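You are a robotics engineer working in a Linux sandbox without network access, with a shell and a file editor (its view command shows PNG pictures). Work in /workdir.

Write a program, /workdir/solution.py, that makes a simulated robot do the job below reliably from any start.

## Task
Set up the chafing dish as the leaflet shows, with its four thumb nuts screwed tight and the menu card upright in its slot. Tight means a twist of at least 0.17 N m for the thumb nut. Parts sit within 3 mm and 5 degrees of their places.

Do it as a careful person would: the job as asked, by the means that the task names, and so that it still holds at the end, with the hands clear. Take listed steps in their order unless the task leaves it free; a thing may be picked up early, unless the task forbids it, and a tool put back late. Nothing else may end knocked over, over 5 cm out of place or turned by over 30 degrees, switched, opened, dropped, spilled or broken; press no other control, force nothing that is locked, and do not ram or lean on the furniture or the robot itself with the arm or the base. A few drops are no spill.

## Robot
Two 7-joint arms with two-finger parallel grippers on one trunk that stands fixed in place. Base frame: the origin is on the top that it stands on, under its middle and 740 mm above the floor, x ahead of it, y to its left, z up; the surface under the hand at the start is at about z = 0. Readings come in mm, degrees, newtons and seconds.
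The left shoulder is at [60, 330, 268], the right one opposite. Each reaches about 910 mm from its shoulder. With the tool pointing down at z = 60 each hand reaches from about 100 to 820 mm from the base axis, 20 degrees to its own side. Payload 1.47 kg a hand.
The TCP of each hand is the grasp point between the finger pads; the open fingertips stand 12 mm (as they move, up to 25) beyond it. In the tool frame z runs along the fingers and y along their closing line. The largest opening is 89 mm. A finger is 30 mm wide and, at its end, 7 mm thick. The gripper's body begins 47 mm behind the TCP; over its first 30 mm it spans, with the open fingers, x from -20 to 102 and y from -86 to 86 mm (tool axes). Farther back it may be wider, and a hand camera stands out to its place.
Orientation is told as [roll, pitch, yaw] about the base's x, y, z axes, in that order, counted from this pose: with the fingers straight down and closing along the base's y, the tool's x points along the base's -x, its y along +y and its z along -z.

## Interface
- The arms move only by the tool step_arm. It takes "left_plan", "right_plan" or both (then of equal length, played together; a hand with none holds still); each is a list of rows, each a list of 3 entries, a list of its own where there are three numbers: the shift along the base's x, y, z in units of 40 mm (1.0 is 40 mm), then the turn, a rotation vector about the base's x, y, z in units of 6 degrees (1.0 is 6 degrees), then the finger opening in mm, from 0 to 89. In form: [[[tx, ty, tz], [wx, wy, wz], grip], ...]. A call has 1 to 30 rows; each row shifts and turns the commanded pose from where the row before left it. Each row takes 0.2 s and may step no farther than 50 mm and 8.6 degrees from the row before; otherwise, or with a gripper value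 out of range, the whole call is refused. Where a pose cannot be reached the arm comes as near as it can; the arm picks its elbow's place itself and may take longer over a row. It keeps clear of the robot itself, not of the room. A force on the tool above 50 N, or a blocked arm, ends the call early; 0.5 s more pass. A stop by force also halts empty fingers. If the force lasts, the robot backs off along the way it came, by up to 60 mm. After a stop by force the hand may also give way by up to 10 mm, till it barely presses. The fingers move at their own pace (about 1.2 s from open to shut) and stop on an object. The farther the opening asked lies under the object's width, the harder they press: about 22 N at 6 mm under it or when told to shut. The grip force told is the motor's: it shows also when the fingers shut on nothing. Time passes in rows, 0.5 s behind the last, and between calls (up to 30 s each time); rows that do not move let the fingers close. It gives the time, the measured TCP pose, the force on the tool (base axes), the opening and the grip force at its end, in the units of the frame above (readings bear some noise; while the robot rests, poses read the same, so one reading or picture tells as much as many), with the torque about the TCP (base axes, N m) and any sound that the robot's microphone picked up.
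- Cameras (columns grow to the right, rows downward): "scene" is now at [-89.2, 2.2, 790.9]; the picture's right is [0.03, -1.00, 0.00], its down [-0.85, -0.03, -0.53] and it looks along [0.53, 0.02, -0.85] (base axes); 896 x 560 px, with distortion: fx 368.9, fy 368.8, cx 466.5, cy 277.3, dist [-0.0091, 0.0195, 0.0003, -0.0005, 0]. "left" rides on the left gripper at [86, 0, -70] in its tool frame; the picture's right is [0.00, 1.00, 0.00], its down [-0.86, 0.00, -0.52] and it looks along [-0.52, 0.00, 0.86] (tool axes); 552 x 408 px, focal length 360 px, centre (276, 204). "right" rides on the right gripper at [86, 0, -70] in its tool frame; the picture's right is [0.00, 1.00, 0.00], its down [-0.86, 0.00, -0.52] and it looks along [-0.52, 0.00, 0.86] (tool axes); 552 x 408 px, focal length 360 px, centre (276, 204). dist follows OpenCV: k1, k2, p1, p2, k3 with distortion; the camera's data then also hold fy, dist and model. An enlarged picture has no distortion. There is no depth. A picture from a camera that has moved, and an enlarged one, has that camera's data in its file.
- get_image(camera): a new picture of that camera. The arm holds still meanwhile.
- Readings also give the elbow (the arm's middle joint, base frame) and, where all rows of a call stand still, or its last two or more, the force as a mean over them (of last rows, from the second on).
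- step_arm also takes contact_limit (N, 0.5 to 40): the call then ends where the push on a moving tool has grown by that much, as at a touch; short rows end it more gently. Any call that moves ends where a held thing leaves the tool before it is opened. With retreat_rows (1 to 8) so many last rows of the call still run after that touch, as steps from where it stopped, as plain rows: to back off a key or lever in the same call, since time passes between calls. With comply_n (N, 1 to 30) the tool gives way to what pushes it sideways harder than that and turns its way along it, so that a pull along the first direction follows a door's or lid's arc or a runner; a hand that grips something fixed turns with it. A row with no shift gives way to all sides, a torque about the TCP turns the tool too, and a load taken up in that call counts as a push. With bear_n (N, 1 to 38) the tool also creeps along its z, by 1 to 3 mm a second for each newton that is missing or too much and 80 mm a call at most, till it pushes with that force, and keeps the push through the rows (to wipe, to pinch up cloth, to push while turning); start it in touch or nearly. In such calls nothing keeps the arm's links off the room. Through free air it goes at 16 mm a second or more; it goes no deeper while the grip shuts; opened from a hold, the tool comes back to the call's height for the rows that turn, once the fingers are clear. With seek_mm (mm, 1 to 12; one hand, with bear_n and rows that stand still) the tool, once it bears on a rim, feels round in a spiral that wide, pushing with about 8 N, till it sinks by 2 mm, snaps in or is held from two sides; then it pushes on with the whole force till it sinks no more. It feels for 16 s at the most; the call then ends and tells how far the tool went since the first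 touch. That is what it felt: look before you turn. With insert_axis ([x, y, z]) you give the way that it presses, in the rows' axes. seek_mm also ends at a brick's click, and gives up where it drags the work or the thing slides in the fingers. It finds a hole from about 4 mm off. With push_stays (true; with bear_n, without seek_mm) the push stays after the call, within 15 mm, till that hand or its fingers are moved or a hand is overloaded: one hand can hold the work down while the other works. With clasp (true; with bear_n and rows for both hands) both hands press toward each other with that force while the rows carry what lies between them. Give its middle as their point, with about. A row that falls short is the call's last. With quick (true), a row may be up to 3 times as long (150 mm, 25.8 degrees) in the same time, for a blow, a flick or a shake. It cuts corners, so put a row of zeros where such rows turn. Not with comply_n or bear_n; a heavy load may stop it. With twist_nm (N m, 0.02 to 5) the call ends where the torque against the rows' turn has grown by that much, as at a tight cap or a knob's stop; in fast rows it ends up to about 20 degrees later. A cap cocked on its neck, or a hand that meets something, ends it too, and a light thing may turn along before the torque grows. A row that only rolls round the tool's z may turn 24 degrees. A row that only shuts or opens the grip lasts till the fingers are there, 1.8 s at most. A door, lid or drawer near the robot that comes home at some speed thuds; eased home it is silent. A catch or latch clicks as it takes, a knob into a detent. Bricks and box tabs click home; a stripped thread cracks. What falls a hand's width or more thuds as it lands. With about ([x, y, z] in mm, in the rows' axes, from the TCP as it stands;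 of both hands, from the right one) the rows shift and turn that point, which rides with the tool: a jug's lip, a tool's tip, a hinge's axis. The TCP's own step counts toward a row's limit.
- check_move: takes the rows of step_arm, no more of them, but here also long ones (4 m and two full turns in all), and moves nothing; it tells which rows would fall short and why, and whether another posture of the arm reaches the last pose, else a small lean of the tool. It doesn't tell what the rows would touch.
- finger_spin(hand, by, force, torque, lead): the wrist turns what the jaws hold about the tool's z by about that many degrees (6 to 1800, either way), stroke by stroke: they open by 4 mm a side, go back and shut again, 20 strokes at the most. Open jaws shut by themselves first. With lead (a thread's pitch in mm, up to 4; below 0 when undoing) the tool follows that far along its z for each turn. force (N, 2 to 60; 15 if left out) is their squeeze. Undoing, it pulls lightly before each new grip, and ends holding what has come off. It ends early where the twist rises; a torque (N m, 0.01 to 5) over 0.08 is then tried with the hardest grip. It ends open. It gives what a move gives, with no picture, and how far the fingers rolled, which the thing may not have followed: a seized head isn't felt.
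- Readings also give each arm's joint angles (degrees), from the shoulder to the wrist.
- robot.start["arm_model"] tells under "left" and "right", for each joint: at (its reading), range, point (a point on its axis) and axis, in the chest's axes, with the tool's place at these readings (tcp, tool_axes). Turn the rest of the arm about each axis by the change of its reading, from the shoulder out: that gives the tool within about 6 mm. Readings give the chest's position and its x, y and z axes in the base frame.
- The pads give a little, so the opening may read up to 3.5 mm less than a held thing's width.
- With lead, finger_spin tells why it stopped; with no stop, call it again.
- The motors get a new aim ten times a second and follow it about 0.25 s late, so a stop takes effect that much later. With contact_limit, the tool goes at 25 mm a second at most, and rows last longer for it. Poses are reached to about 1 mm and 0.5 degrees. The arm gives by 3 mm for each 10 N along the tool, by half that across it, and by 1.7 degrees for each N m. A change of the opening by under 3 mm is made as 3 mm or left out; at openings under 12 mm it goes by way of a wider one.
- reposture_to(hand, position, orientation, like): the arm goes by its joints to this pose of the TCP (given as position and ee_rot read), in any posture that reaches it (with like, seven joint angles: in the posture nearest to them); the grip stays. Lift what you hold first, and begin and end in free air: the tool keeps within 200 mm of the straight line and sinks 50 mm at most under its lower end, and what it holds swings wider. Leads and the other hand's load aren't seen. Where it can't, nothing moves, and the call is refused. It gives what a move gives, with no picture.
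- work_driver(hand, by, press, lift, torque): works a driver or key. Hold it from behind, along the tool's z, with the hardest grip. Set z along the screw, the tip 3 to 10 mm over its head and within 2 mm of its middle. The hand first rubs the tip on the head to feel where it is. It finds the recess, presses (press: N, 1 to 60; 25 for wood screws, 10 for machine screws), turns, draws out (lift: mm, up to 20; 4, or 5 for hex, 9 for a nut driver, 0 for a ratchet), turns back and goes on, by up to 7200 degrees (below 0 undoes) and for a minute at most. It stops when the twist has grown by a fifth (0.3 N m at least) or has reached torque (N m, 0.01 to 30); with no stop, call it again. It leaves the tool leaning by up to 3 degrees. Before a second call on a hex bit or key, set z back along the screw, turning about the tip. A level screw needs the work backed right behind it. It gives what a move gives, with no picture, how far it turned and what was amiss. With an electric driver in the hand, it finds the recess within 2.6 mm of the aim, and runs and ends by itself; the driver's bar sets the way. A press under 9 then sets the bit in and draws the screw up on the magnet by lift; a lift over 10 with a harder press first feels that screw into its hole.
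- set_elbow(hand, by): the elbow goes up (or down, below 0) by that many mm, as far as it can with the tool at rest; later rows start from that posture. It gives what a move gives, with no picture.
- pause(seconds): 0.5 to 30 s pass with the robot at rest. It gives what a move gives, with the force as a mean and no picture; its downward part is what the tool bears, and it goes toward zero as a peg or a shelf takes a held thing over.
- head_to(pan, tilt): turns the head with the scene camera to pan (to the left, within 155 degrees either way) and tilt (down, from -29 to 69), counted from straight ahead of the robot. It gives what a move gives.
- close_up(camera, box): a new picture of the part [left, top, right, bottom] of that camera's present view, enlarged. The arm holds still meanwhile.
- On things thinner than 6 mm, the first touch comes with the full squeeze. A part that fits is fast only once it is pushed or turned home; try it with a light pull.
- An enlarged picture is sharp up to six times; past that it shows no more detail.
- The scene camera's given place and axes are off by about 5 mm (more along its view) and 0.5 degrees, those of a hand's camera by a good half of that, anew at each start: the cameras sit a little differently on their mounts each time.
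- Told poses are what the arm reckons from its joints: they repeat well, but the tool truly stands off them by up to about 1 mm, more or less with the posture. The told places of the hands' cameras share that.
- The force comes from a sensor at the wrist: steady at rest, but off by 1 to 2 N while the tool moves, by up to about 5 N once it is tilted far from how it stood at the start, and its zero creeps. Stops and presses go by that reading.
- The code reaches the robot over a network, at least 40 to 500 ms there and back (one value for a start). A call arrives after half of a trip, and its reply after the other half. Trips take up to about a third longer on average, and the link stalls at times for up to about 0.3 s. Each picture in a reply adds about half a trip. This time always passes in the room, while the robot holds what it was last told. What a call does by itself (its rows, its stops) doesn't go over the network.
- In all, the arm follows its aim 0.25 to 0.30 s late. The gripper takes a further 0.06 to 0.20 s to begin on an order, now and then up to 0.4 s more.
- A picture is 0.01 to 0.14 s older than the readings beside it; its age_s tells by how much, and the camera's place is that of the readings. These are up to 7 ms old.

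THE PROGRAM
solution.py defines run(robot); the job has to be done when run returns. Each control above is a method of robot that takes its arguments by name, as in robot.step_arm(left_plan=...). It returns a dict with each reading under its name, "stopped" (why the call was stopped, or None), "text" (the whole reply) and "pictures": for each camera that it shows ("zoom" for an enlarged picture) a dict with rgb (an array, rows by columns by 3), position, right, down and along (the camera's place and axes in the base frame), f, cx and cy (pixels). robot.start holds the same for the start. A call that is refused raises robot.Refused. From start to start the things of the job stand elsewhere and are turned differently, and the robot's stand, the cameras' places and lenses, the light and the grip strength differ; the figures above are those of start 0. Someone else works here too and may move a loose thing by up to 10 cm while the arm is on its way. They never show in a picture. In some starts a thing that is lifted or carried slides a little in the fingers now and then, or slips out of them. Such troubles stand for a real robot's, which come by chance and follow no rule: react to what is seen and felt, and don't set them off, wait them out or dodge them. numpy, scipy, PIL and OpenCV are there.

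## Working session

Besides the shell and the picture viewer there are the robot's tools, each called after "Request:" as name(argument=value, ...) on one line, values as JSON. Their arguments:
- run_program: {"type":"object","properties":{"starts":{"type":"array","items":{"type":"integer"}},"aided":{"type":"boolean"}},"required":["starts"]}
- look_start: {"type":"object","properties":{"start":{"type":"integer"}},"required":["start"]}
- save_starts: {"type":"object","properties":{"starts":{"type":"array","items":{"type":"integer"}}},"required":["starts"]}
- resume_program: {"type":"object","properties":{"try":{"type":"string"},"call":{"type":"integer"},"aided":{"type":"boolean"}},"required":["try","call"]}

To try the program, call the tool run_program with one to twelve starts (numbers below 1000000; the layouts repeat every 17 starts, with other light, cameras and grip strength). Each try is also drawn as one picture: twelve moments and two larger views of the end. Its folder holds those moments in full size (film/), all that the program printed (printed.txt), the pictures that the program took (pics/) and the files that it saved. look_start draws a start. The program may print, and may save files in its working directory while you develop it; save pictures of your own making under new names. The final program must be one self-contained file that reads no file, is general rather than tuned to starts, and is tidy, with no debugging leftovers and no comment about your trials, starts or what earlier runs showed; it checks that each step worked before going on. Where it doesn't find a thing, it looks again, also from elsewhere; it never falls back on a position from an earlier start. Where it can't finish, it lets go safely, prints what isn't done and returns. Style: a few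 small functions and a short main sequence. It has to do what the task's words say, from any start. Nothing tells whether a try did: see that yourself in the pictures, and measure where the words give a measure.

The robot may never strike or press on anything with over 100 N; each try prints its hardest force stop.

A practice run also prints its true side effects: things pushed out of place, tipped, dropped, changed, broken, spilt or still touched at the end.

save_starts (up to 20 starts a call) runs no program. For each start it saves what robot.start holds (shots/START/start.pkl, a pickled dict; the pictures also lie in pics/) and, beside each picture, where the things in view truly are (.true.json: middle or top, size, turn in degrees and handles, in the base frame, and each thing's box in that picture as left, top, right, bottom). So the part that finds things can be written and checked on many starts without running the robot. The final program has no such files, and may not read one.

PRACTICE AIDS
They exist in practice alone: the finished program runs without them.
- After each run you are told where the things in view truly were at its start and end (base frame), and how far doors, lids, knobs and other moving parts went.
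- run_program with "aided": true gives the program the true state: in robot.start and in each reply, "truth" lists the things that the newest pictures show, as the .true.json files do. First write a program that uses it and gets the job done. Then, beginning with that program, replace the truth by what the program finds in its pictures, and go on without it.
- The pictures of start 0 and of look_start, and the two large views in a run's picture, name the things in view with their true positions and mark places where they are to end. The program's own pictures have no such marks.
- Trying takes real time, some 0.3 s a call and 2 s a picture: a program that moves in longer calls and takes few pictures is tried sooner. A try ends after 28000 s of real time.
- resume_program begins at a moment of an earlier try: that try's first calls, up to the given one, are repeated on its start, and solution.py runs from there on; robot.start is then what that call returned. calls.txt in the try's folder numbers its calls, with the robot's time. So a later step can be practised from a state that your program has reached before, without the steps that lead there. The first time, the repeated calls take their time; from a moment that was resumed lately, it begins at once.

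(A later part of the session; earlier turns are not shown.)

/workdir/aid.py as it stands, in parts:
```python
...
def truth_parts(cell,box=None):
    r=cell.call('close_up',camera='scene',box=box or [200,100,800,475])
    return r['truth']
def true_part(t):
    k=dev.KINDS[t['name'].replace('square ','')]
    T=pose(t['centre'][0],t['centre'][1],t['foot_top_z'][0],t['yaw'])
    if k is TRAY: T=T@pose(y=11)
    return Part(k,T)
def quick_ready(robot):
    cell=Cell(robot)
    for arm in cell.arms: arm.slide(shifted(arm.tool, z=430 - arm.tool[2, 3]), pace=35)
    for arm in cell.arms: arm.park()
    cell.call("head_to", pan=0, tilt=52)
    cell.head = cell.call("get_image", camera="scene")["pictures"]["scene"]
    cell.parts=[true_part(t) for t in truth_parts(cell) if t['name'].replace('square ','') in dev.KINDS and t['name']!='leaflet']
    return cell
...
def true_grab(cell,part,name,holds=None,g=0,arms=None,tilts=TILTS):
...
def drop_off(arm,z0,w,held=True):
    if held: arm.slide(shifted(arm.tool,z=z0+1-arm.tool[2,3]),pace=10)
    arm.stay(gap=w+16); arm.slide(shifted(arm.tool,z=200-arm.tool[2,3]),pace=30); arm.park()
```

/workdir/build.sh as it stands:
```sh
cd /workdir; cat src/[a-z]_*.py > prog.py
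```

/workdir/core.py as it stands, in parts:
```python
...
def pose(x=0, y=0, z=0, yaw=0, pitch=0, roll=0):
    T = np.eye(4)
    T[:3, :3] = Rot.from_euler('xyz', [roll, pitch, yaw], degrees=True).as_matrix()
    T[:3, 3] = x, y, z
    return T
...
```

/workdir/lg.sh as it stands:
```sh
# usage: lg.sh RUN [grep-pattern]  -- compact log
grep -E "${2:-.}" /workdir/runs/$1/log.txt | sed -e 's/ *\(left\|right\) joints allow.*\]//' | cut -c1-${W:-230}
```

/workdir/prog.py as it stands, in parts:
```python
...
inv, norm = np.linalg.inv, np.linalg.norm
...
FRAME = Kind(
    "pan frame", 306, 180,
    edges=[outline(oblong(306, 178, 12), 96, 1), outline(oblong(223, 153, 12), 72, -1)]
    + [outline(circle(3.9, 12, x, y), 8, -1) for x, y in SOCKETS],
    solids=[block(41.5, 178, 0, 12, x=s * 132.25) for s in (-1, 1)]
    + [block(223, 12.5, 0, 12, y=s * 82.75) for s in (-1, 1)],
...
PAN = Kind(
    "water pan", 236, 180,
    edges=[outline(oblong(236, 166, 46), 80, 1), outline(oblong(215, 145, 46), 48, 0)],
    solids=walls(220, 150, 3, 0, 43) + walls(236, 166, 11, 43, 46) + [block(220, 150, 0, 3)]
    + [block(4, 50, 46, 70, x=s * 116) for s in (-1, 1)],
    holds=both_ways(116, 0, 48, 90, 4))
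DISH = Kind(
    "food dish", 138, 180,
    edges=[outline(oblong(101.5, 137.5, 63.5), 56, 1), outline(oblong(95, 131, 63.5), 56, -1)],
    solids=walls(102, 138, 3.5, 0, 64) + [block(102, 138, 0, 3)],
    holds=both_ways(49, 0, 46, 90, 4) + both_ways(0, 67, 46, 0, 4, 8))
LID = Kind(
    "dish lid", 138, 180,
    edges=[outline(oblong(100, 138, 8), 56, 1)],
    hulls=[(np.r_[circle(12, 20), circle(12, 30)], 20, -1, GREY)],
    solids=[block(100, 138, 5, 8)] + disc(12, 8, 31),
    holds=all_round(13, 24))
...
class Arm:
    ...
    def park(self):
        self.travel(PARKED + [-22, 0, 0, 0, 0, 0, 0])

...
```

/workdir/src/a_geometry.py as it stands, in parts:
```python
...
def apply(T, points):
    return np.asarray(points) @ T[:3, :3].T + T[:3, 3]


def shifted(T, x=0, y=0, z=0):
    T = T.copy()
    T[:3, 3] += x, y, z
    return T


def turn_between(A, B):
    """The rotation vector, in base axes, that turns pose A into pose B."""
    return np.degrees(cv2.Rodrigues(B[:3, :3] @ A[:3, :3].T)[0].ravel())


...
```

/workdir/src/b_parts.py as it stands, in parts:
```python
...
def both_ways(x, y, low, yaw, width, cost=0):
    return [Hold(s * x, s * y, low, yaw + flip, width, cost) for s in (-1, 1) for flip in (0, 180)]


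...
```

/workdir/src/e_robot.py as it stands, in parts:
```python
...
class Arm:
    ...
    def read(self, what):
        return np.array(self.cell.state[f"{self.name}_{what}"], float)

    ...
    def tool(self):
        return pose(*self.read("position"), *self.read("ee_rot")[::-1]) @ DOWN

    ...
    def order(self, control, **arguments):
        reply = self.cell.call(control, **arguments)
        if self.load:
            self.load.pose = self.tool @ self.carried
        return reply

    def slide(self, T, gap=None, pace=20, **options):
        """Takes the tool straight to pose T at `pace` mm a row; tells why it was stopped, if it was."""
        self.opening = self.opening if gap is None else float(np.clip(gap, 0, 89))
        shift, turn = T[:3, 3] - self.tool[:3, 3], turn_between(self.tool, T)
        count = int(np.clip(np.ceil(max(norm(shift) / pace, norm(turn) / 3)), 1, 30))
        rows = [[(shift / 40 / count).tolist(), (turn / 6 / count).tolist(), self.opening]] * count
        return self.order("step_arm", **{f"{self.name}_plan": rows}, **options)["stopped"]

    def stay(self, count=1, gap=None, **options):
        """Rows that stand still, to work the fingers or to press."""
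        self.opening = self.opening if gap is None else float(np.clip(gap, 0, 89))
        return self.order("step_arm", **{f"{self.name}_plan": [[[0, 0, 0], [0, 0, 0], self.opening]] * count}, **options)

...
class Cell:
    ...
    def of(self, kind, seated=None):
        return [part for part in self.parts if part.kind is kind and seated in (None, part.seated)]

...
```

Request:
run_program(starts=[5,22,1,13], aided=true)

```text
start 5: the program ran to its end; ended at 379 s after 222 calls; force stops 1, the hardest at 239 N; side effects: none; picture: runs/015_start5/film.png
truly, at the start (base frame, mm): burner tray middle [543.0, 113.0, 17.0], turned 91.0 degrees; square leg middle [732.0, -47.0, 66.0], turned 91.0 degrees; square leg middle [732.0, 3.0, 66.0], turned 91.0 degrees; square leg middle [731.0, 53.0, 66.0], turned 91.0 degrees; square leg middle [730.0, 103.0, 66.0], turned 91.0 degrees; fuel can middle [751.0, 449.0, 21.0], turned 85.0 degrees; fuel can middle [759.0, 560.0, 21.0], turned 89.0 degrees; pan frame middle [674.0, -273.0, 6.0], turned 93.0 degrees; water pan middle [476.0, -209.0, 35.0], turned 90.0 degrees; food dish middle [470.0, 366.0, 32.0], turned -180.0 degrees; dish lid middle [601.0, 365.0, 16.0], turned 173.0 degrees; food dish middle [432.0, 527.0, 32.0], turned 177.0 degrees; dish lid middle [563.0, 560.0, 16.0], turned 179.0 degrees; menu card middle [729.0, 198.0, 33.0], turned 91.0 degrees; thumb nut middle [767.0, 320.0, 10.0], turned 88.0 degrees; thumb nut middle [780.0, 370.0, 10.0], turned 93.0 degrees
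truly, at the end (base frame, mm): burner tray middle [543.0, 113.0, 17.0], turned 91.0 degrees; square leg middle [732.0, -47.0, 66.0], turned 91.0 degrees; square leg middle [732.0, 3.0, 66.0], turned 91.0 degrees; square leg middle [731.0, 53.0, 66.0], turned 91.0 degrees; square leg middle [730.0, 103.0, 66.0], turned 91.0 degrees; fuel can middle [751.0, 449.0, 21.0], turned 85.0 degrees; fuel can middle [759.0, 560.0, 21.0], turned 89.0 degrees; pan frame middle [658.0, -272.0, 6.0], turned 93.0 degrees; water pan middle [473.0, -209.0, 35.0], turned 91.0 degrees; food dish middle [470.0, 366.0, 32.0], turned -180.0 degrees; dish lid middle [601.0, 365.0, 16.0], turned 172.0 degrees; food dish middle [432.0, 527.0, 32.0], turned 177.0 degrees; dish lid middle [563.0, 560.0, 16.0], turned 179.0 degrees; menu card middle [729.0, 198.0, 33.0], turned 91.0 degrees; thumb nut middle [767.0, 320.0, 10.0], turned 88.0 degrees; thumb nut middle [780.0, 370.0, 10.0], turned 93.0 degrees

start 22: the program ran to its end; ended at 413 s after 224 calls; force stops 0; side effects: none; picture: runs/015_start22/film.png
truly, at the start (base frame, mm): burner tray middle [543.0, 113.0, 17.0], turned 91.0 degrees; square leg middle [732.0, -47.0, 66.0], turned 91.0 degrees; square leg middle [732.0, 3.0, 66.0], turned 91.0 degrees; square leg middle [731.0, 53.0, 66.0], turned 91.0 degrees; square leg middle [730.0, 103.0, 66.0], turned 91.0 degrees; fuel can middle [751.0, 449.0, 21.0], turned 85.0 degrees; pan frame middle [674.0, -273.0, 6.0], turned 93.0 degrees; water pan middle [476.0, -209.0, 35.0], turned 90.0 degrees; food dish middle [470.0, 366.0, 32.0], turned -180.0 degrees; dish lid middle [601.0, 365.0, 16.0], turned 173.0 degrees; food dish middle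 [432.0, 527.0, 32.0], turned 177.0 degrees; dish lid middle [563.0, 560.0, 16.0], turned 179.0 degrees; menu card middle [729.0, 198.0, 33.0], turned 91.0 degrees; thumb nut middle [767.0, 320.0, 10.0], turned 88.0 degrees; thumb nut middle [780.0, 370.0, 10.0], turned 93.0 degrees; thumb nut middle [711.0, 301.0, 10.0], turned 102.0 degrees
truly, at the end (base frame, mm): burner tray middle [543.0, 113.0, 17.0], turned 91.0 degrees; square leg middle [732.0, -47.0, 66.0], turned 91.0 degrees; square leg middle [732.0, 3.0, 66.0], turned 91.0 degrees; square leg middle [731.0, 53.0, 66.0], turned 91.0 degrees; square leg middle [730.0, 103.0, 66.0], turned 91.0 degrees; fuel can middle [751.0, 449.0, 21.0], turned 85.0 degrees; fuel can middle [759.0, 560.0, 21.0], turned 89.0 degrees; pan frame middle [696.0, -280.0, 6.0], turned 95.0 degrees; water pan middle [476.0, -211.0, 35.0], turned 90.0 degrees; food dish middle [470.0, 366.0, 32.0], turned -180.0 degrees; dish lid middle [601.0, 363.0, 16.0], turned 173.0 degrees; food dish middle [432.0, 527.0, 32.0], turned 177.0 degrees; dish lid middle [563.0, 560.0, 16.0], turned 179.0 degrees; menu card middle [729.0, 198.0, 33.0], turned 91.0 degrees; thumb nut middle [767.0, 320.0, 10.0], turned 88.0 degrees; thumb nut middle [780.0, 370.0, 10.0], turned 93.0 degrees

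start 1: the program ran to its end; ended at 348 s after 223 calls; force stops 1, the hardest at 329 N; side effects: none; picture: runs/015_start1/film.png
truly, at the start (base frame, mm): burner tray middle [567.0, 108.0, 17.0], turned 88.0 degrees; square leg middle [734.0, -37.0, 66.0], turned 95.0 degrees; square leg middle [730.0, 13.0, 66.0], turned 95.0 degrees; square leg middle [726.0, 63.0, 66.0], turned 95.0 degrees; square leg middle [722.0, 113.0, 66.0], turned 95.0 degrees; fuel can middle [759.0, 442.0, 21.0], turned 99.0 degrees; fuel can middle [720.0, 532.0, 21.0], turned 84.0 degrees; pan frame middle [691.0, -251.0, 6.0], turned 90.0 degrees; water pan middle [480.0, -203.0, 35.0], turned 89.0 degrees; food dish middle [474.0, 360.0, 32.0], turned -167.0 degrees; dish lid middle [606.0, 357.0, 16.0], turned -180.0 degrees; food dish middle [416.0, 528.0, 32.0], turned -175.0 degrees; dish lid middle [587.0, 540.0, 16.0], turned -169.0 degrees; menu card middle [714.0, 207.0, 33.0], turned 95.0 degrees; thumb nut middle [762.0, 309.0, 10.0], turned 80.0 degrees; thumb nut middle [687.0, 419.0, 10.0], turned 79.0 degrees
truly, at the end (base frame, mm): burner tray middle [567.0, 108.0, 17.0], turned 88.0 degrees; square leg middle [734.0, -37.0, 66.0], turned 95.0 degrees; square leg middle [730.0, 13.0, 66.0], turned 95.0 degrees; square leg middle [726.0, 63.0, 66.0], turned 95.0 degrees; square leg middle [722.0, 113.0, 66.0], turned 95.0 degrees; fuel can middle [759.0, 442.0, 21.0], turned 99.0 degrees; fuel can middle [720.0, 532.0, 21.0], turned 84.0 degrees; pan frame middle [673.0, -250.0, 6.0], turned 89.0 degrees; water pan middle [482.0, -203.0, 35.0], turned 89.0 degrees; food dish middle [474.0, 360.0, 32.0], turned -167.0 degrees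; dish lid middle [606.0, 356.0, 16.0], turned -180.0 degrees; food dish middle [416.0, 528.0, 32.0], turned -175.0 degrees; dish lid middle [587.0, 540.0, 16.0], turned -169.0 degrees; menu card middle [714.0, 207.0, 33.0], turned 95.0 degrees; thumb nut middle [762.0, 309.0, 10.0], turned 80.0 degrees; thumb nut middle [687.0, 419.0, 10.0], turned 79.0 degrees

start 13: the program ran to its end; ended at 283 s after 185 calls; force stops 0; side effects: none; picture: runs/015_start13/film.png
truly, at the start (base frame, mm): burner tray middle [551.0, 93.0, 17.0], turned 84.0 degrees; square leg middle [711.0, -41.0, 66.0], turned 89.0 degrees; square leg middle [713.0, 9.0, 66.0], turned 89.0 degrees; square leg middle [714.0, 59.0, 66.0], turned 89.0 degrees; square leg middle [715.0, 109.0, 66.0], turned 89.0 degrees; fuel can middle [733.0, 433.0, 21.0], turned 87.0 degrees; fuel can middle [727.0, 565.0, 21.0], turned 87.0 degrees; pan frame middle [675.0, -245.0, 6.0], turned 90.0 degrees; water pan middle [467.0, -260.0, 35.0], turned 93.0 degrees; food dish middle [458.0, 351.0, 32.0], turned -175.0 degrees; dish lid middle [597.0, 359.0, 16.0], turned -171.0 degrees; food dish middle [353.0, 524.0, 32.0], turned 157.0 degrees; dish lid middle [605.0, 551.0, 16.0], turned -166.0 degrees; menu card middle [718.0, 204.0, 33.0], turned 89.0 degrees; thumb nut middle [756.0, 310.0, 10.0], turned 96.0 degrees; thumb nut middle [769.0, 371.0, 10.0], turned 101.0 degrees
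truly, at the end (base frame, mm): burner tray middle [551.0, 93.0, 17.0], turned 84.0 degrees; square leg middle [711.0, -41.0, 66.0], turned 89.0 degrees; square leg middle [713.0, 9.0, 66.0], turned 89.0 degrees; square leg middle [714.0, 59.0, 66.0], turned 89.0 degrees; square leg middle [715.0, 109.0, 66.0], turned 89.0 degrees; fuel can middle [733.0, 433.0, 21.0], turned 87.0 degrees; fuel can middle [727.0, 565.0, 21.0], turned 87.0 degrees; pan frame middle [675.0, -240.0, 6.0], turned 91.0 degrees; water pan middle [498.0, -310.0, 35.0], turned 93.0 degrees; food dish middle [458.0, 351.0, 32.0], turned -175.0 degrees; dish lid middle [597.0, 358.0, 16.0], turned -170.0 degrees; food dish middle [353.0, 524.0, 32.0], turned 157.0 degrees; dish lid middle [605.0, 551.0, 16.0], turned -166.0 degrees; menu card middle [718.0, 204.0, 33.0], turned 89.0 degrees; thumb nut middle [756.0, 310.0, 10.0], turned 96.0 degrees; thumb nut middle [769.0, 371.0, 10.0], turned 101.0 degrees
```

```bash
cd /workdir; for s in 5 22 1 13; do echo $s; sh lg.sh 015_start$s '== R|Error'; done
```

```text
5
== R rest 27.1 0 0 0 0 slow 0 0 0 0 0 0 0 1 shake 10:1 20:1 30:1 40:1 50:2 70:2 100:4 140:0 DROP
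== R rest 27.0 0 0 0 0 slow 0 0 0 0 0 0 0 0 shake 10:1 20:1 30:1 40:1 50:2 70:2 100:4 140:1 DROP
== R lid 0/0 -0/0 -4/2 -4/2 -4/2 -4/2 -5/2 -4/2 -6/2 -5/2 -5/2 -5/2 -5/2 -4/2 -4/2 
== R pan [-0.3  0.  -3.8] -6/1 -6/2 -6/1 -7/2 -5/1 -8/2 -7/1 -6/1 -7/1 -8/2 
22
== R rest 27.3 0 0 0 0 slow 0 0 0 0 0 0 0 0 shake 10:0 20:1 30:1 40:1 50:2 70:2 100:4 140:5 
== R rest 27.5 0 0 0 0 slow 0 0 0 0 0 0 0 0 shake 10:0 20:0 30:1 40:1 50:2 70:2 100:6 140:0 DROP
== R lid -0/0 -0/0 -0/0 -0/0 -1/0 -0/0 -0/0 -1/0 0/0 -0/0 -0/0 -0/0 -1/0 -1/0 -0/0 
== R pan [ 0.2  0.1 -4. ] -7/2 -8/2 -6/2 -7/2 -7/2 -6/2 -8/2 -7/2 -8/2 -8/2 
1
== R rest 27.5 0 0 0 0 slow 0 0 0 0 0 0 0 0 shake 10:0 20:0 30:1 40:1 50:1 70:2 100:3 140:4 
== R rest 27.5 0 0 0 0 slow 0 0 0 0 0 0 0 0 shake 10:0 20:0 30:1 40:1 50:1 70:2 100:4 140:1 DROP
== R lid 0/0 -0/0 -1/0 -1/0 0/0 -0/0 0/0 -1/0 -0/0 -0/0 0/0 -0/0 0/0 -0/0 0/0 
== R pan [-0.2  0.5 -4.5] -7/1 -6/1 -7/1 -7/2 -8/2 -7/1 -6/1 -7/1 -8/2 -7/2 
13
== R rest 25.5 1 1 1 1 slow 1 0 shake DROP
== R rest 25.5 1 1 1 1 slow 1 1 1 1 1 1 1 1 shake 10:2 20:7 30:0 DROP
== R lid -1/0 -6/2 -6/2 -6/2 -6/2 -6/2 -5/2 -5/2 -6/2 -6/2 -5/2 -6/2 -6/2 -6/2 -6/2 
== R pan [ 0.1  0.  -4.1] -6/1 -6/1 -6/1 -6/1 -6/1 -6/1 -6/1 -6/1 -6/1 -6/1 
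```

```bash
cd /workdir; python3 - <<'E'
import re
s=open('src/e_robot.py').read()
old=s[s.index("    def slide(self"):s.index("    def stay(self")]
new='''    def slide(self, T, gap=None, pace=20, pivot=None, **options):
        """Takes the tool to pose T, the TCP or `pivot` going straight; tells why it was stopped, if it was."""
        self.opening = self.opening if gap is None else float(np.clip(gap, 0, 89))
        shift, turn = T[:3, 3] - self.tool[:3, 3], turn_between(self.tool, T)
        count = int(np.clip(np.ceil(max(norm(shift) / pace, norm(turn) / 3)), 1, 30))
        if pivot is not None:
            shift, options["about"] = apply(T @ inv(self.tool), pivot) - pivot, (pivot - self.tool[:3, 3]).tolist()
        rows = [[(shift / 40 / count).tolist(), (turn / 6 / count).tolist(), self.opening]] * count
        return self.order("step_arm", **{f"{self.name}_plan": rows}, **options)["stopped"]

'''
open('src/e_robot.py','w').write(s.replace(old,new))
E
sh build.sh
cat > solution.py <<'E'
import sys; sys.path.insert(0,'/workdir')
from aid import *
def rel(arm,name,part):
    r=arm.order('close_up',camera=arm.name,box=[0,0,552,408])
    ts=[t for t in r['truth'] if t['name']==name]
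    if not ts: return np.zeros(3),0
    t=min(ts,key=lambda t:norm(arm.tool[:3,3]-t['centre']))
    return apply(inv(arm.tool),t['centre']),t['tilt']
def trip(arm,name,part,tag):
    c0,t0=rel(arm,name,part); out=[tag]; s=None
    for dz in (25,100,-100,100,-100):
        s=arm.slide(shifted(arm.tool,z=dz),pace=8 if dz==25 else 20)
        if s: break
        c,t=rel(arm,name,part); out.append(f'{(c-c0).round().astype(int)}{t-t0}'.replace(' ',','))
    log('== R',re.sub(r',+',',',' '.join(out)),'DROP' if s else '')
    if not s: arm.slide(shifted(arm.tool,z=-20),pace=8)
    return s
import re
@guard
def run(robot):
    cell=quick_ready(robot); fr=cell.of(FRAME)[0]
    END=both_ways(132.25,0,0.3,90,41.5)
    for rep in range(7):
      try:
        arm,z0,w=true_grab(cell,fr,'pan frame',END)
        sg=min((-1,1),key=lambda s:apply(fr.pose,[0,89*s,0])[0]); P=fr.pose@pose(y=89*sg); T0=arm.tool
        s=arm.slide(shifted(P@pose(roll=-60*sg)@inv(P)@T0,z=2),pivot=P[:3,3])
        s=s or trip(arm,'pan frame',fr,'rolled')
        if not s: s=arm.slide(shifted(T0,z=12),pivot=shifted(P,z=7)[:3,3])
        else: arm.slide(shifted(arm.tool,z=100)); arm.slide(shifted(T0,z=200))
        drop_off(arm,z0+2,w,not s)
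        for kind,name in ((PAN,'water pan'),(DISH,'food dish'),(LID,'dish lid')):
            part=min(cell.of(kind),key=lambda p:p.pose[1,3])
            arm,z0,w=true_grab(cell,part,name); s=trip(arm,name,part,name); drop_off(arm,z0+3,w,not s)
      except Exception as e:
        log('== R exc',repr(e)); break
E
```

```text
(no output)
```

Request:
run_program(starts=[5,13,39,30], aided=true)

```text
start 5: the program ran to its end; ended at 1008 s after 760 calls; force stops 0; side effects: none; picture: runs/016_start5/film.png
truly, at the start (base frame, mm): burner tray middle [543.0, 113.0, 17.0], turned 91.0 degrees; square leg middle [732.0, -47.0, 66.0], turned 91.0 degrees; square leg middle [732.0, 3.0, 66.0], turned 91.0 degrees; square leg middle [731.0, 53.0, 66.0], turned 91.0 degrees; square leg middle [730.0, 103.0, 66.0], turned 91.0 degrees; fuel can middle [751.0, 449.0, 21.0], turned 85.0 degrees; fuel can middle [759.0, 560.0, 21.0], turned 89.0 degrees; pan frame middle [674.0, -273.0, 6.0], turned 93.0 degrees; water pan middle [476.0, -209.0, 35.0], turned 90.0 degrees; food dish middle [470.0, 366.0, 32.0], turned -180.0 degrees; dish lid middle [601.0, 365.0, 16.0], turned 173.0 degrees; food dish middle [432.0, 527.0, 32.0], turned 177.0 degrees; dish lid middle [563.0, 560.0, 16.0], turned 179.0 degrees; menu card middle [729.0, 198.0, 33.0], turned 91.0 degrees; thumb nut middle [767.0, 320.0, 10.0], turned 88.0 degrees; thumb nut middle [780.0, 370.0, 10.0], turned 93.0 degrees
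truly, at the end (base frame, mm): burner tray middle [543.0, 113.0, 17.0], turned 91.0 degrees; square leg middle [732.0, -47.0, 66.0], turned 91.0 degrees; square leg middle [732.0, 3.0, 66.0], turned 91.0 degrees; square leg middle [731.0, 53.0, 66.0], turned 91.0 degrees; square leg middle [730.0, 103.0, 66.0], turned 91.0 degrees; fuel can middle [751.0, 449.0, 21.0], turned 85.0 degrees; fuel can middle [759.0, 560.0, 21.0], turned 89.0 degrees; pan frame middle [676.0, -271.0, 6.0], turned 94.0 degrees; water pan middle [480.0, -208.0, 35.0], turned 89.0 degrees; food dish middle [488.0, 366.0, 32.0], turned -180.0 degrees; dish lid middle [602.0, 371.0, 16.0], turned 175.0 degrees; food dish middle [432.0, 527.0, 32.0], turned 177.0 degrees; dish lid middle [563.0, 560.0, 16.0], turned 179.0 degrees; menu card middle [729.0, 198.0, 33.0], turned 91.0 degrees; thumb nut middle [767.0, 320.0, 10.0], turned 88.0 degrees; thumb nut middle [780.0, 370.0, 10.0], turned 93.0 degrees

start 13: the program ran to its end; ended at 858 s after 758 calls; force stops 0; side effects: none; picture: runs/016_start13/film.png
truly, at the start (base frame, mm): burner tray middle [551.0, 93.0, 17.0], turned 84.0 degrees; square leg middle [711.0, -41.0, 66.0], turned 89.0 degrees; square leg middle [713.0, 9.0, 66.0], turned 89.0 degrees; square leg middle [714.0, 59.0, 66.0], turned 89.0 degrees; square leg middle [715.0, 109.0, 66.0], turned 89.0 degrees; fuel can middle [733.0, 433.0, 21.0], turned 87.0 degrees; fuel can middle [727.0, 565.0, 21.0], turned 87.0 degrees; pan frame middle [675.0, -245.0, 6.0], turned 90.0 degrees; water pan middle [467.0, -260.0, 35.0], turned 93.0 degrees; food dish middle [458.0, 351.0, 32.0], turned -175.0 degrees; dish lid middle [597.0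, 359.0, 16.0], turned -171.0 degrees; food dish middle [353.0, 524.0, 32.0], turned 157.0 degrees; dish lid middle [605.0, 551.0, 16.0], turned -166.0 degrees; menu card middle [718.0, 204.0, 33.0], turned 89.0 degrees; thumb nut middle [756.0, 310.0, 10.0], turned 96.0 degrees; thumb nut middle [769.0, 371.0, 10.0], turned 101.0 degrees
truly, at the end (base frame, mm): burner tray middle [551.0, 93.0, 17.0], turned 84.0 degrees; square leg middle [711.0, -41.0, 66.0], turned 89.0 degrees; square leg middle [713.0, 9.0, 66.0], turned 89.0 degrees; square leg middle [714.0, 59.0, 66.0], turned 89.0 degrees; square leg middle [715.0, 109.0, 66.0], turned 89.0 degrees; fuel can middle [733.0, 433.0, 21.0], turned 87.0 degrees; fuel can middle [727.0, 565.0, 21.0], turned 87.0 degrees; pan frame middle [677.0, -233.0, 6.0], turned 93.0 degrees; water pan middle [469.0, -261.0, 35.0], turned 93.0 degrees; food dish middle [474.0, 352.0, 32.0], turned -175.0 degrees; dish lid middle [598.0, 359.0, 16.0], turned -167.0 degrees; food dish middle [353.0, 524.0, 32.0], turned 157.0 degrees; dish lid middle [605.0, 551.0, 16.0], turned -166.0 degrees; menu card middle [718.0, 204.0, 33.0], turned 89.0 degrees; thumb nut middle [756.0, 310.0, 10.0], turned 96.0 degrees; thumb nut middle [769.0, 371.0, 10.0], turned 101.0 degrees

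start 39: the program ran to its end; ended at 1001 s after 765 calls; force stops 0; side effects: none; picture: runs/016_start39/film.png
truly, at the start (base frame, mm): burner tray middle [543.0, 113.0, 17.0], turned 91.0 degrees; square leg middle [732.0, -47.0, 66.0], turned 91.0 degrees; square leg middle [732.0, 3.0, 66.0], turned 91.0 degrees; square leg middle [731.0, 53.0, 66.0], turned 91.0 degrees; square leg middle [730.0, 103.0, 66.0], turned 91.0 degrees; fuel can middle [751.0, 449.0, 21.0], turned 85.0 degrees; pan frame middle [674.0, -273.0, 6.0], turned 93.0 degrees; water pan middle [476.0, -209.0, 35.0], turned 90.0 degrees; food dish middle [470.0, 366.0, 32.0], turned -180.0 degrees; dish lid middle [601.0, 365.0, 16.0], turned 173.0 degrees; food dish middle [432.0, 527.0, 32.0], turned 177.0 degrees; dish lid middle [563.0, 560.0, 16.0], turned 179.0 degrees; menu card middle [729.0, 198.0, 33.0], turned 91.0 degrees; thumb nut middle [767.0, 320.0, 10.0], turned 88.0 degrees; thumb nut middle [780.0, 370.0, 10.0], turned 93.0 degrees; thumb nut middle [711.0, 301.0, 10.0], turned 102.0 degrees
truly, at the end (base frame, mm): burner tray middle [543.0, 113.0, 17.0], turned 91.0 degrees; square leg middle [732.0, -47.0, 66.0], turned 91.0 degrees; square leg middle [732.0, 3.0, 66.0], turned 91.0 degrees; square leg middle [731.0, 53.0, 66.0], turned 91.0 degrees; square leg middle [730.0, 103.0, 66.0], turned 91.0 degrees; fuel can middle [751.0, 449.0, 21.0], turned 85.0 degrees; fuel can middle [759.0, 560.0, 21.0], turned 89.0 degrees; pan frame middle [648.0, -279.0, 6.0], turned 97.0 degrees; water pan middle [466.0, -208.0, 35.0], turned 95.0 degrees; food dish middle [484.0, 365.0, 32.0], turned -180.0 degrees; dish lid middle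 [602.0, 366.0, 16.0], turned 171.0 degrees; food dish middle [432.0, 527.0, 32.0], turned 177.0 degrees; dish lid middle [563.0, 560.0, 16.0], turned 179.0 degrees; menu card middle [729.0, 198.0, 33.0], turned 91.0 degrees; thumb nut middle [767.0, 320.0, 10.0], turned 88.0 degrees; thumb nut middle [780.0, 370.0, 10.0], turned 93.0 degrees

start 30: the program ran to its end; ended at 969 s after 746 calls; force stops 0; side effects: none; picture: runs/016_start30/film.png
truly, at the start (base frame, mm): burner tray middle [551.0, 93.0, 17.0], turned 84.0 degrees; square leg middle [711.0, -41.0, 66.0], turned 89.0 degrees; square leg middle [713.0, 9.0, 66.0], turned 89.0 degrees; square leg middle [714.0, 59.0, 66.0], turned 89.0 degrees; square leg middle [715.0, 109.0, 66.0], turned 89.0 degrees; fuel can middle [733.0, 433.0, 21.0], turned 87.0 degrees; fuel can middle [727.0, 565.0, 21.0], turned 87.0 degrees; pan frame middle [675.0, -245.0, 6.0], turned 90.0 degrees; water pan middle [467.0, -260.0, 35.0], turned 93.0 degrees; food dish middle [458.0, 351.0, 32.0], turned -175.0 degrees; dish lid middle [597.0, 359.0, 16.0], turned -171.0 degrees; food dish middle [353.0, 524.0, 32.0], turned 157.0 degrees; dish lid middle [605.0, 551.0, 16.0], turned -166.0 degrees; menu card middle [718.0, 204.0, 33.0], turned 89.0 degrees; thumb nut middle [756.0, 310.0, 10.0], turned 96.0 degrees; thumb nut middle [769.0, 371.0, 10.0], turned 101.0 degrees
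truly, at the end (base frame, mm): burner tray middle [551.0, 93.0, 17.0], turned 84.0 degrees; square leg middle [711.0, -41.0, 66.0], turned 89.0 degrees; square leg middle [713.0, 9.0, 66.0], turned 89.0 degrees; square leg middle [714.0, 59.0, 66.0], turned 89.0 degrees; square leg middle [715.0, 109.0, 66.0], turned 89.0 degrees; fuel can middle [733.0, 433.0, 21.0], turned 87.0 degrees; fuel can middle [727.0, 565.0, 21.0], turned 87.0 degrees; pan frame middle [675.0, -245.0, 6.0], turned 91.0 degrees; water pan middle [466.0, -245.0, 35.0], turned 91.0 degrees; food dish middle [467.0, 353.0, 32.0], turned -176.0 degrees; dish lid middle [598.0, 351.0, 16.0], turned -168.0 degrees; food dish middle [353.0, 524.0, 32.0], turned 157.0 degrees; dish lid middle [605.0, 551.0, 16.0], turned -166.0 degrees; menu card middle [718.0, 204.0, 33.0], turned 89.0 degrees; thumb nut middle [756.0, 310.0, 10.0], turned 96.0 degrees; thumb nut middle [769.0, 371.0, 10.0], turned 101.0 degrees
```

```bash
cd /workdir; for s in 5 13 39 30; do echo $s; sh lg.sh 016_start$s '== R|Error' | sed 's/== R //; s/\[,/[/g' | sort -s -k1,1; done
```

```text
5
dish lid [0,0,1]0 [0,0,-1]0 [0,0,1]0 [0,0,-1]0 [0,0,1]0 
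dish lid [0,0,1]0 [1,0,0]0 [0,0,1]0 [1,0,3]2 [0,0,3]2 
dish lid [1,0,0]0 [0,0,0]0 [0,0,1]0 [0,0,0]0 [0,0,1]0 
dish lid [0,0,0]0 [1,0,0]0 [0,0,1]0 [0,0,1]0 [0,0,1]0 
dish lid [1,0,0]0 [0,0,-1]0 [0,0,1]0 [0,0,0]0 [0,0,1]0 
dish lid [-1,0,0]0 [0,0,0]0 [0,0,1]0 [-1,0,0]0 [-1,0,1]0 
dish lid [-1,0,1]0 [0,0,0]0 [-1,0,0]0 [0,0,1]0 [0,0,0]0 
food dish [0,0,2]2 [0,0,1]2 [0,0,2]3 [0,0,1]3 [0,0,2]3 
food dish [0,0,2]2 [-1,1,1]2 [0,0,2]2 [0,0,1]2 [-1,0,2]2 
food dish [0,0,1]2 [0,1,1]2 [0,0,1]2 [-1,0,1]2 [-1,0,2]2 
food dish [0,1,2]3 [0,1,6]3 [0,0,6]3 [0,1,5]3 [0,1,5]3 
food dish [0,1,2]2 [-1,1,2]2 [0,1,3]2 [0,0,3]2 [0,0,3]2 
food dish [0,1,2]2 [0,1,2]2 [0,1,2]2 [0,1,2]2 [0,1,2]2 
food dish [0,1,1]3 [0,1,1]3 [0,0,1]3 [0,1,2]3 [0,1,1]3 
rolled [-1,1,0]0 [-1,0,0]0 [-1,0,0]1 [-1,1,-1]0 [-1,0,0]1 
rolled [0,0,0]-1 [0,0,1]-1 [0,0,0]0 [0,0,0]-1 [0,0,0]0 
rolled [-1,0,-1]0 [-1,1,-1]0 [-1,0,-1]0 [0,1,-1]0 [0,0,0]0 
rolled [-1,1,1]0 [0,1,0]0 [0,1,0]1 [0,1,0]0 [0,1,1]1 
rolled [0,0,0]0 [0,-1,0]0 [0,0,0]0 [1,0,0]0 [1,-1,0]0 
rolled [0,1,1]0 [0,1,1]0 [0,0,0]0 [1,1,1]0 [0,0,0]1 
rolled [0,1,0]0 [0,0,0]0 [0,0,1]1 [0,1,0]0 [-1,0,0]0 
water pan [0,-1,3]2 [0,0,3]2 [0,-1,5]2 [0,0,4]2 [-1,-1,5]2 
water pan [-1,-1,3]2 [-1,-1,3]2 [0,-1,3]2 [0,0,3]2 [-1,-1,3]2 
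water pan [0,0,2]1 [0,0,2]1 [-1,-1,3]1 [0,-1,3]1 DROP
water pan [1,-1,3]1 [0,-1,3]1 [-1,-1,4]1 [1,-2,3]1 [0,0,5]1 
water pan [1,-1,3]2 [1,1,1]2 [0,-1,2]2 [0,0,2]2 [0,-1,3]2 
water pan [0,-1,3]1 [0,0,2]1 [0,-1,4]1 [-1,0,3]1 [0,0,3]1 
water pan [0,-1,3]2 [1,-1,2]1 [0,-1,3]1 [0,-1,2]1 [-1,-1,3]1 
13
dish lid [0,0,0]0 [-1,0,0]0 [-1,0,0]0 [0,0,0]0 [0,0,0]0 
dish lid [0,0,0]0 [0,0,0]0 [0,0,1]0 [1,0,0]0 [1,0,1]0 
dish lid [0,0,0]0 [0,0,0]0 [0,0,0]0 [1,0,0]0 [0,0,1]0 
dish lid [0,0,0]0 [-1,0,0]0 [-1,-1,1]0 [0,0,0]0 [0,-1,1]0 
dish lid [0,0,0]0 [0,0,0]0 [0,0,1]0 [1,0,0]0 [0,0,0]0 
dish lid [-1,0,0]0 [-1,-1,0]0 [0,-1,1]0 [-1,0,0]0 [-1,-1,4]2 
dish lid [0,0,0]0 [0,0,1]0 [0,-1,1]0 [0,-1,1]0 [0,-1,0]0 
food dish [0,1,2]2 [0,1,2]2 [0,1,2]2 [0,1,2]2 [0,1,2]2 
food dish [0,1,2]2 [0,1,1]2 [1,0,2]2 [1,1,2]2 [1,1,1]2 
food dish [0,0,1]3 [0,1,1]3 [0,0,1]3 [0,1,1]3 [0,1,1]3 
food dish [1,0,1]3 [1,0,1]3 [1,0,4]3 [0,1,5]3 [0,1,12]4 
food dish [0,1,1]3 [0,1,1]3 [0,0,1]3 [0,0,1]3 [0,0,1]3 
food dish [0,1,2]2 [0,1,2]2 [0,1,1]2 [0,0,2]2 [0,0,2]2 
food dish [0,0,1]3 [0,0,2]3 [-1,0,1]3 [-1,0,1]3 [0,0,2]3 
rolled [0,1,0]0 [0,0,0]0 [0,1,0]0 [0,0,0]0 [0,-1,1]0 
rolled [0,0,0]0 [0,0,1]0 [0,-1,0]0 [-1,0,0]0 [0,-1,1]0 
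rolled [0,1,0]0 [0,0,0]0 [0,0,0]0 [0,0,0]0 [-1,0,0]1 
rolled [0,0,0]0 [0,-1,1]0 [0,0,0]0 [-1,0,1]0 [0,0,0]1 
rolled [0,0,0]0 [0,0,0]0 [-1,1,0]0 [-1,0,0]0 [0,0,0]0 
rolled [0,0,1]0 [0,0,1]0 DROP
rolled [1,2,0]0 [1,1,0]0 [1,1,0]0 [0,1,-1]0 [0,1,0]0 
water pan [1,-1,3]1 [0,-1,5]2 [0,-1,7]3 [0,-1,7]3 [0,-1,8]3 
water pan [0,0,3]2 [1,-1,4]2 [0,-1,4]2 [0,-1,3]2 [0,-2,3]2 
water pan [1,-1,3]2 [0,-1,3]2 [1,-2,5]2 [0,0,3]1 [0,-2,5]2 
water pan [0,-1,3]1 [-1,-1,3]1 [0,-1,5]2 [0,-1,3]2 [0,-1,4]2 
water pan [0,0,3]2 [0,0,3]1 [0,-1,4]2 [0,0,3]1 [0,0,3]2 
water pan [0,-1,3]2 [0,-1,2]1 [0,-1,3]1 [0,-1,3]1 [0,-1,3]1 
water pan [0,-1,2]1 [0,-1,3]1 [0,-1,4]2 [0,-1,3]1 [0,-1,4]2 
39
dish lid [0,0,1]0 [0,0,0]0 [0,0,1]0 [0,0,3]2 [0,0,3]2 
dish lid [0,0,0]0 [0,0,0]0 [0,0,0]0 [0,0,0]0 [-1,0,0]0 
dish lid [-1,0,1]0 [0,0,0]0 [-1,0,1]0 [0,0,0]0 [-1,1,0]0 
dish lid [0,0,1]0 [1,0,0]0 [0,0,0]0 [1,0,0]0 [0,0,1]0 
dish lid [0,0,0]0 [1,0,0]0 [1,0,1]0 [1,0,0]0 [1,0,0]0 
dish lid [0,0,1]0 [0,0,0]0 [0,0,0]0 [0,0,1]0 [-1,0,1]0 
dish lid [0,0,1]0 [0,0,0]0 [0,0,1]0 [0,0,0]0 [0,0,1]0 
food dish [0,1,2]3 [0,1,2]3 [-1,1,1]3 [0,1,1]3 [0,1,2]3 
food dish [0,0,2]3 [0,1,2]3 [0,0,2]3 [0,1,2]3 [0,1,2]3 
food dish [-1,0,1]2 [-1,0,1]3 [0,0,2]3 [0,0,1]3 [0,0,2]3 
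food dish [-1,0,2]2 [-1,1,2]3 [0,0,2]3 [-1,0,2]3 [-1,0,2]3 
food dish [0,1,1]2 [0,1,2]3 [0,0,1]3 [0,1,2]3 [1,-1,2]3 
food dish [0,0,2]3 [-1,0,2]3 [-1,0,2]3 [0,0,2]3 [-1,1,2]3 
food dish [-1,1,1]2 [-1,0,1]2 [0,1,1]2 [-1,1,1]2 [0,1,2]2 
rolled [-1,-1,0]0 [-1,-1,0]0 [-1,0,1]0 [-1,-1,0]0 [0,1,1]0 
rolled [-3,1,6]2 [-3,1,6]1 [-3,0,5]2 [-3,0,6]2 [-2,0,6]2 
rolled [0,0,0]0 [-1,0,3]1 [0,0,2]1 [0,-1,3]1 [-1,0,1]1 
rolled [-1,0,0]0 [-1,0,2]1 [-1,0,2]1 [-1,0,2]1 [-1,-1,2]1 
rolled [0,0,1]0 [0,0,4]1 [1,0,2]1 [0,0,3]1 [0,0,3]1 
rolled [0,-1,0]0 [-2,-1,4]2 [-1,-1,3]2 [0,-1,3]2 [-5,0,8]3 
rolled [-1,0,1]1 [-1,0,4]2 [-1,0,3]2 [-1,0,4]2 [-1,0,4]2 
water pan [0,0,4]2 [0,0,3]2 [0,0,3]2 [0,0,2]2 [-1,0,3]2 
water pan [0,-1,3]2 [0,-1,4]1 [0,0,4]1 [0,-1,3]1 [0,0,4]1 
water pan [0,-1,3]2 [0,-1,3]2 [-1,-1,3]1 [0,0,3]1 [-1,-1,3]1 
water pan [0,0,3]2 [1,0,3]1 [0,-1,3]1 [1,0,3]1 [0,-1,3]1 
water pan [0,-1,3]2 [1,-2,3]2 [1,-1,3]2 [1,-1,2]2 [0,-1,3]2 
water pan [0,-1,3]2 [1,-1,3]1 [0,-1,3]1 [0,0,2]1 [0,-1,4]1 
water pan [1,-1,3]2 [0,-1,2]1 [1,-1,4]1 [0,0,3]1 [0,-1,3]1 
30
dish lid [0,0,0]0 [-1,-1,1]0 [-1,-1,1]0 [0,-1,0]0 [0,-1,1]0 
dish lid [0,0,1]0 DROP
dish lid [0,0,0]0 [0,0,0]0 [0,0,2]0 [0,0,0]0 [0,0,1]0 
dish lid [0,0,0]0 [0,0,1]1 [0,0,3]1 [0,-1,2]1 [0,0,3]1 
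dish lid [0,0,1]0 [0,0,1]0 [1,0,1]0 [1,-1,0]0 [0,0,0]0 
dish lid [0,0,1]0 [0,0,0]0 [-1,1,1]0 [1,0,1]0 [0,0,0]0 
dish lid [1,0,1]0 [1,-1,0]0 [1,0,1]0 [1,-1,0]0 [1,-1,2]0 
food dish [1,1,1]3 [1,1,1]3 [0,1,1]3 [1,2,7]3 [0,1,7]3 
food dish [0,1,1]2 [1,1,2]2 [1,1,1]2 [1,1,0]2 [0,0,2]2 
food dish [0,1,1]3 [1,1,2]3 [0,1,1]3 [1,1,2]3 [0,1,2]3 
food dish [0,1,1]3 [0,1,1]3 [0,0,1]3 [0,0,2]3 [0,0,1]3 
food dish [0,1,1]3 [1,1,2]3 [0,1,1]3 [0,1,2]3 [0,1,2]3 
food dish [0,0,1]3 [0,1,1]2 [1,1,1]2 [1,1,1]2 [1,1,1]2 
food dish [1,1,2]2 [0,0,2]2 [0,1,1]2 [0,1,2]2 [1,0,1]3 
rolled [0,1,0]0 [-1,0,0]0 [0,0,0]0 [-1,0,0]0 [0,0,0]0 
rolled [0,0,0]0 [-1,1,0]0 [-1,1,-2]0 [-1,1,0]0 [-1,0,0]0 
rolled [0,0,0]0 [0,1,0]0 [0,1,-1]0 [0,1,0]0 [1,0,0]0 
rolled [1,0,1]0 [0,0,0]0 [1,0,1]0 [1,0,0]0 [1,0,0]0 
rolled [0,0,1]0 [1,0,1]0 [-1,0,1]0 [0,0,1]0 [-1,0,0]0 
rolled [0,0,0]0 [0,0,0]0 [0,0,0]0 [1,0,1]0 [0,0,0]0 
rolled [0,-1,-1]0 [0,0,0]0 [0,0,0]0 [0,0,1]0 [-1,0,0]0 
water pan [1,-1,4]2 [1,0,5]2 [0,-1,6]3 [1,-1,4]3 [1,-1,7]3 
water pan [0,-1,3]2 [1,-2,6]3 [0,-2,7]3 [1,-1,6]3 [0,-3,9]4 
water pan [-1,0,2]2 [0,-1,3]1 [-1,-1,3]2 [1,0,2]1 [-1,0,4]2 
water pan [-1,-1,2]2 [0,-1,3]2 [-1,-1,3]2 [0,0,3]2 [-1,0,4]2 
water pan [0,0,3]2 DROP
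water pan [-1,0,3]2 [0,0,3]1 [0,-1,3]2 [0,-1,2]1 [0,0,3]2 
water pan [0,0,3]2 [1,0,3]2 [0,-1,6]2 [1,-1,5]2 [-1,-1,6]3 
```

```bash
cd /workdir
python3 - <<'E'
s=open('solution.py').read()
s=s[:s.index("@guard")]+'''@guard
def run(robot):
    cell=quick_ready(robot)
    for rep in range(12):
        for kind,name in ((CAN,'fuel can'),(NUT,'thumb nut'),(LEG,'square leg')):
          try:
            ok=[true_part(t) for t in truth_parts(cell) if t['name']==name and t['tilt']<4]
            part=min(ok,key=lambda p:norm(p.pose[:2,3]-[60,330])); cell.parts=[p for p in cell.parts if p.kind is not kind]+ok
            arm,z0,w=true_grab(cell,part,name); s=trip(arm,name,part,name)
            if not s: arm.slide(shifted(arm.tool,z=z0-arm.tool[2,3]),pace=3,contact_limit=5)
            drop_off(arm,z0+3,w,False)
            if s: log('== R after',[(t['centre'],t['tilt']) for t in truth_parts(cell) if t['name']==name])
          except Exception as e:
            log('== R exc',repr(e)); cell.arms[0].slide(shifted(cell.arms[0].tool,z=100)); cell.arms[0].park()
'''
open('solution.py','w').write(s)
E
```

```text
(no output)
```

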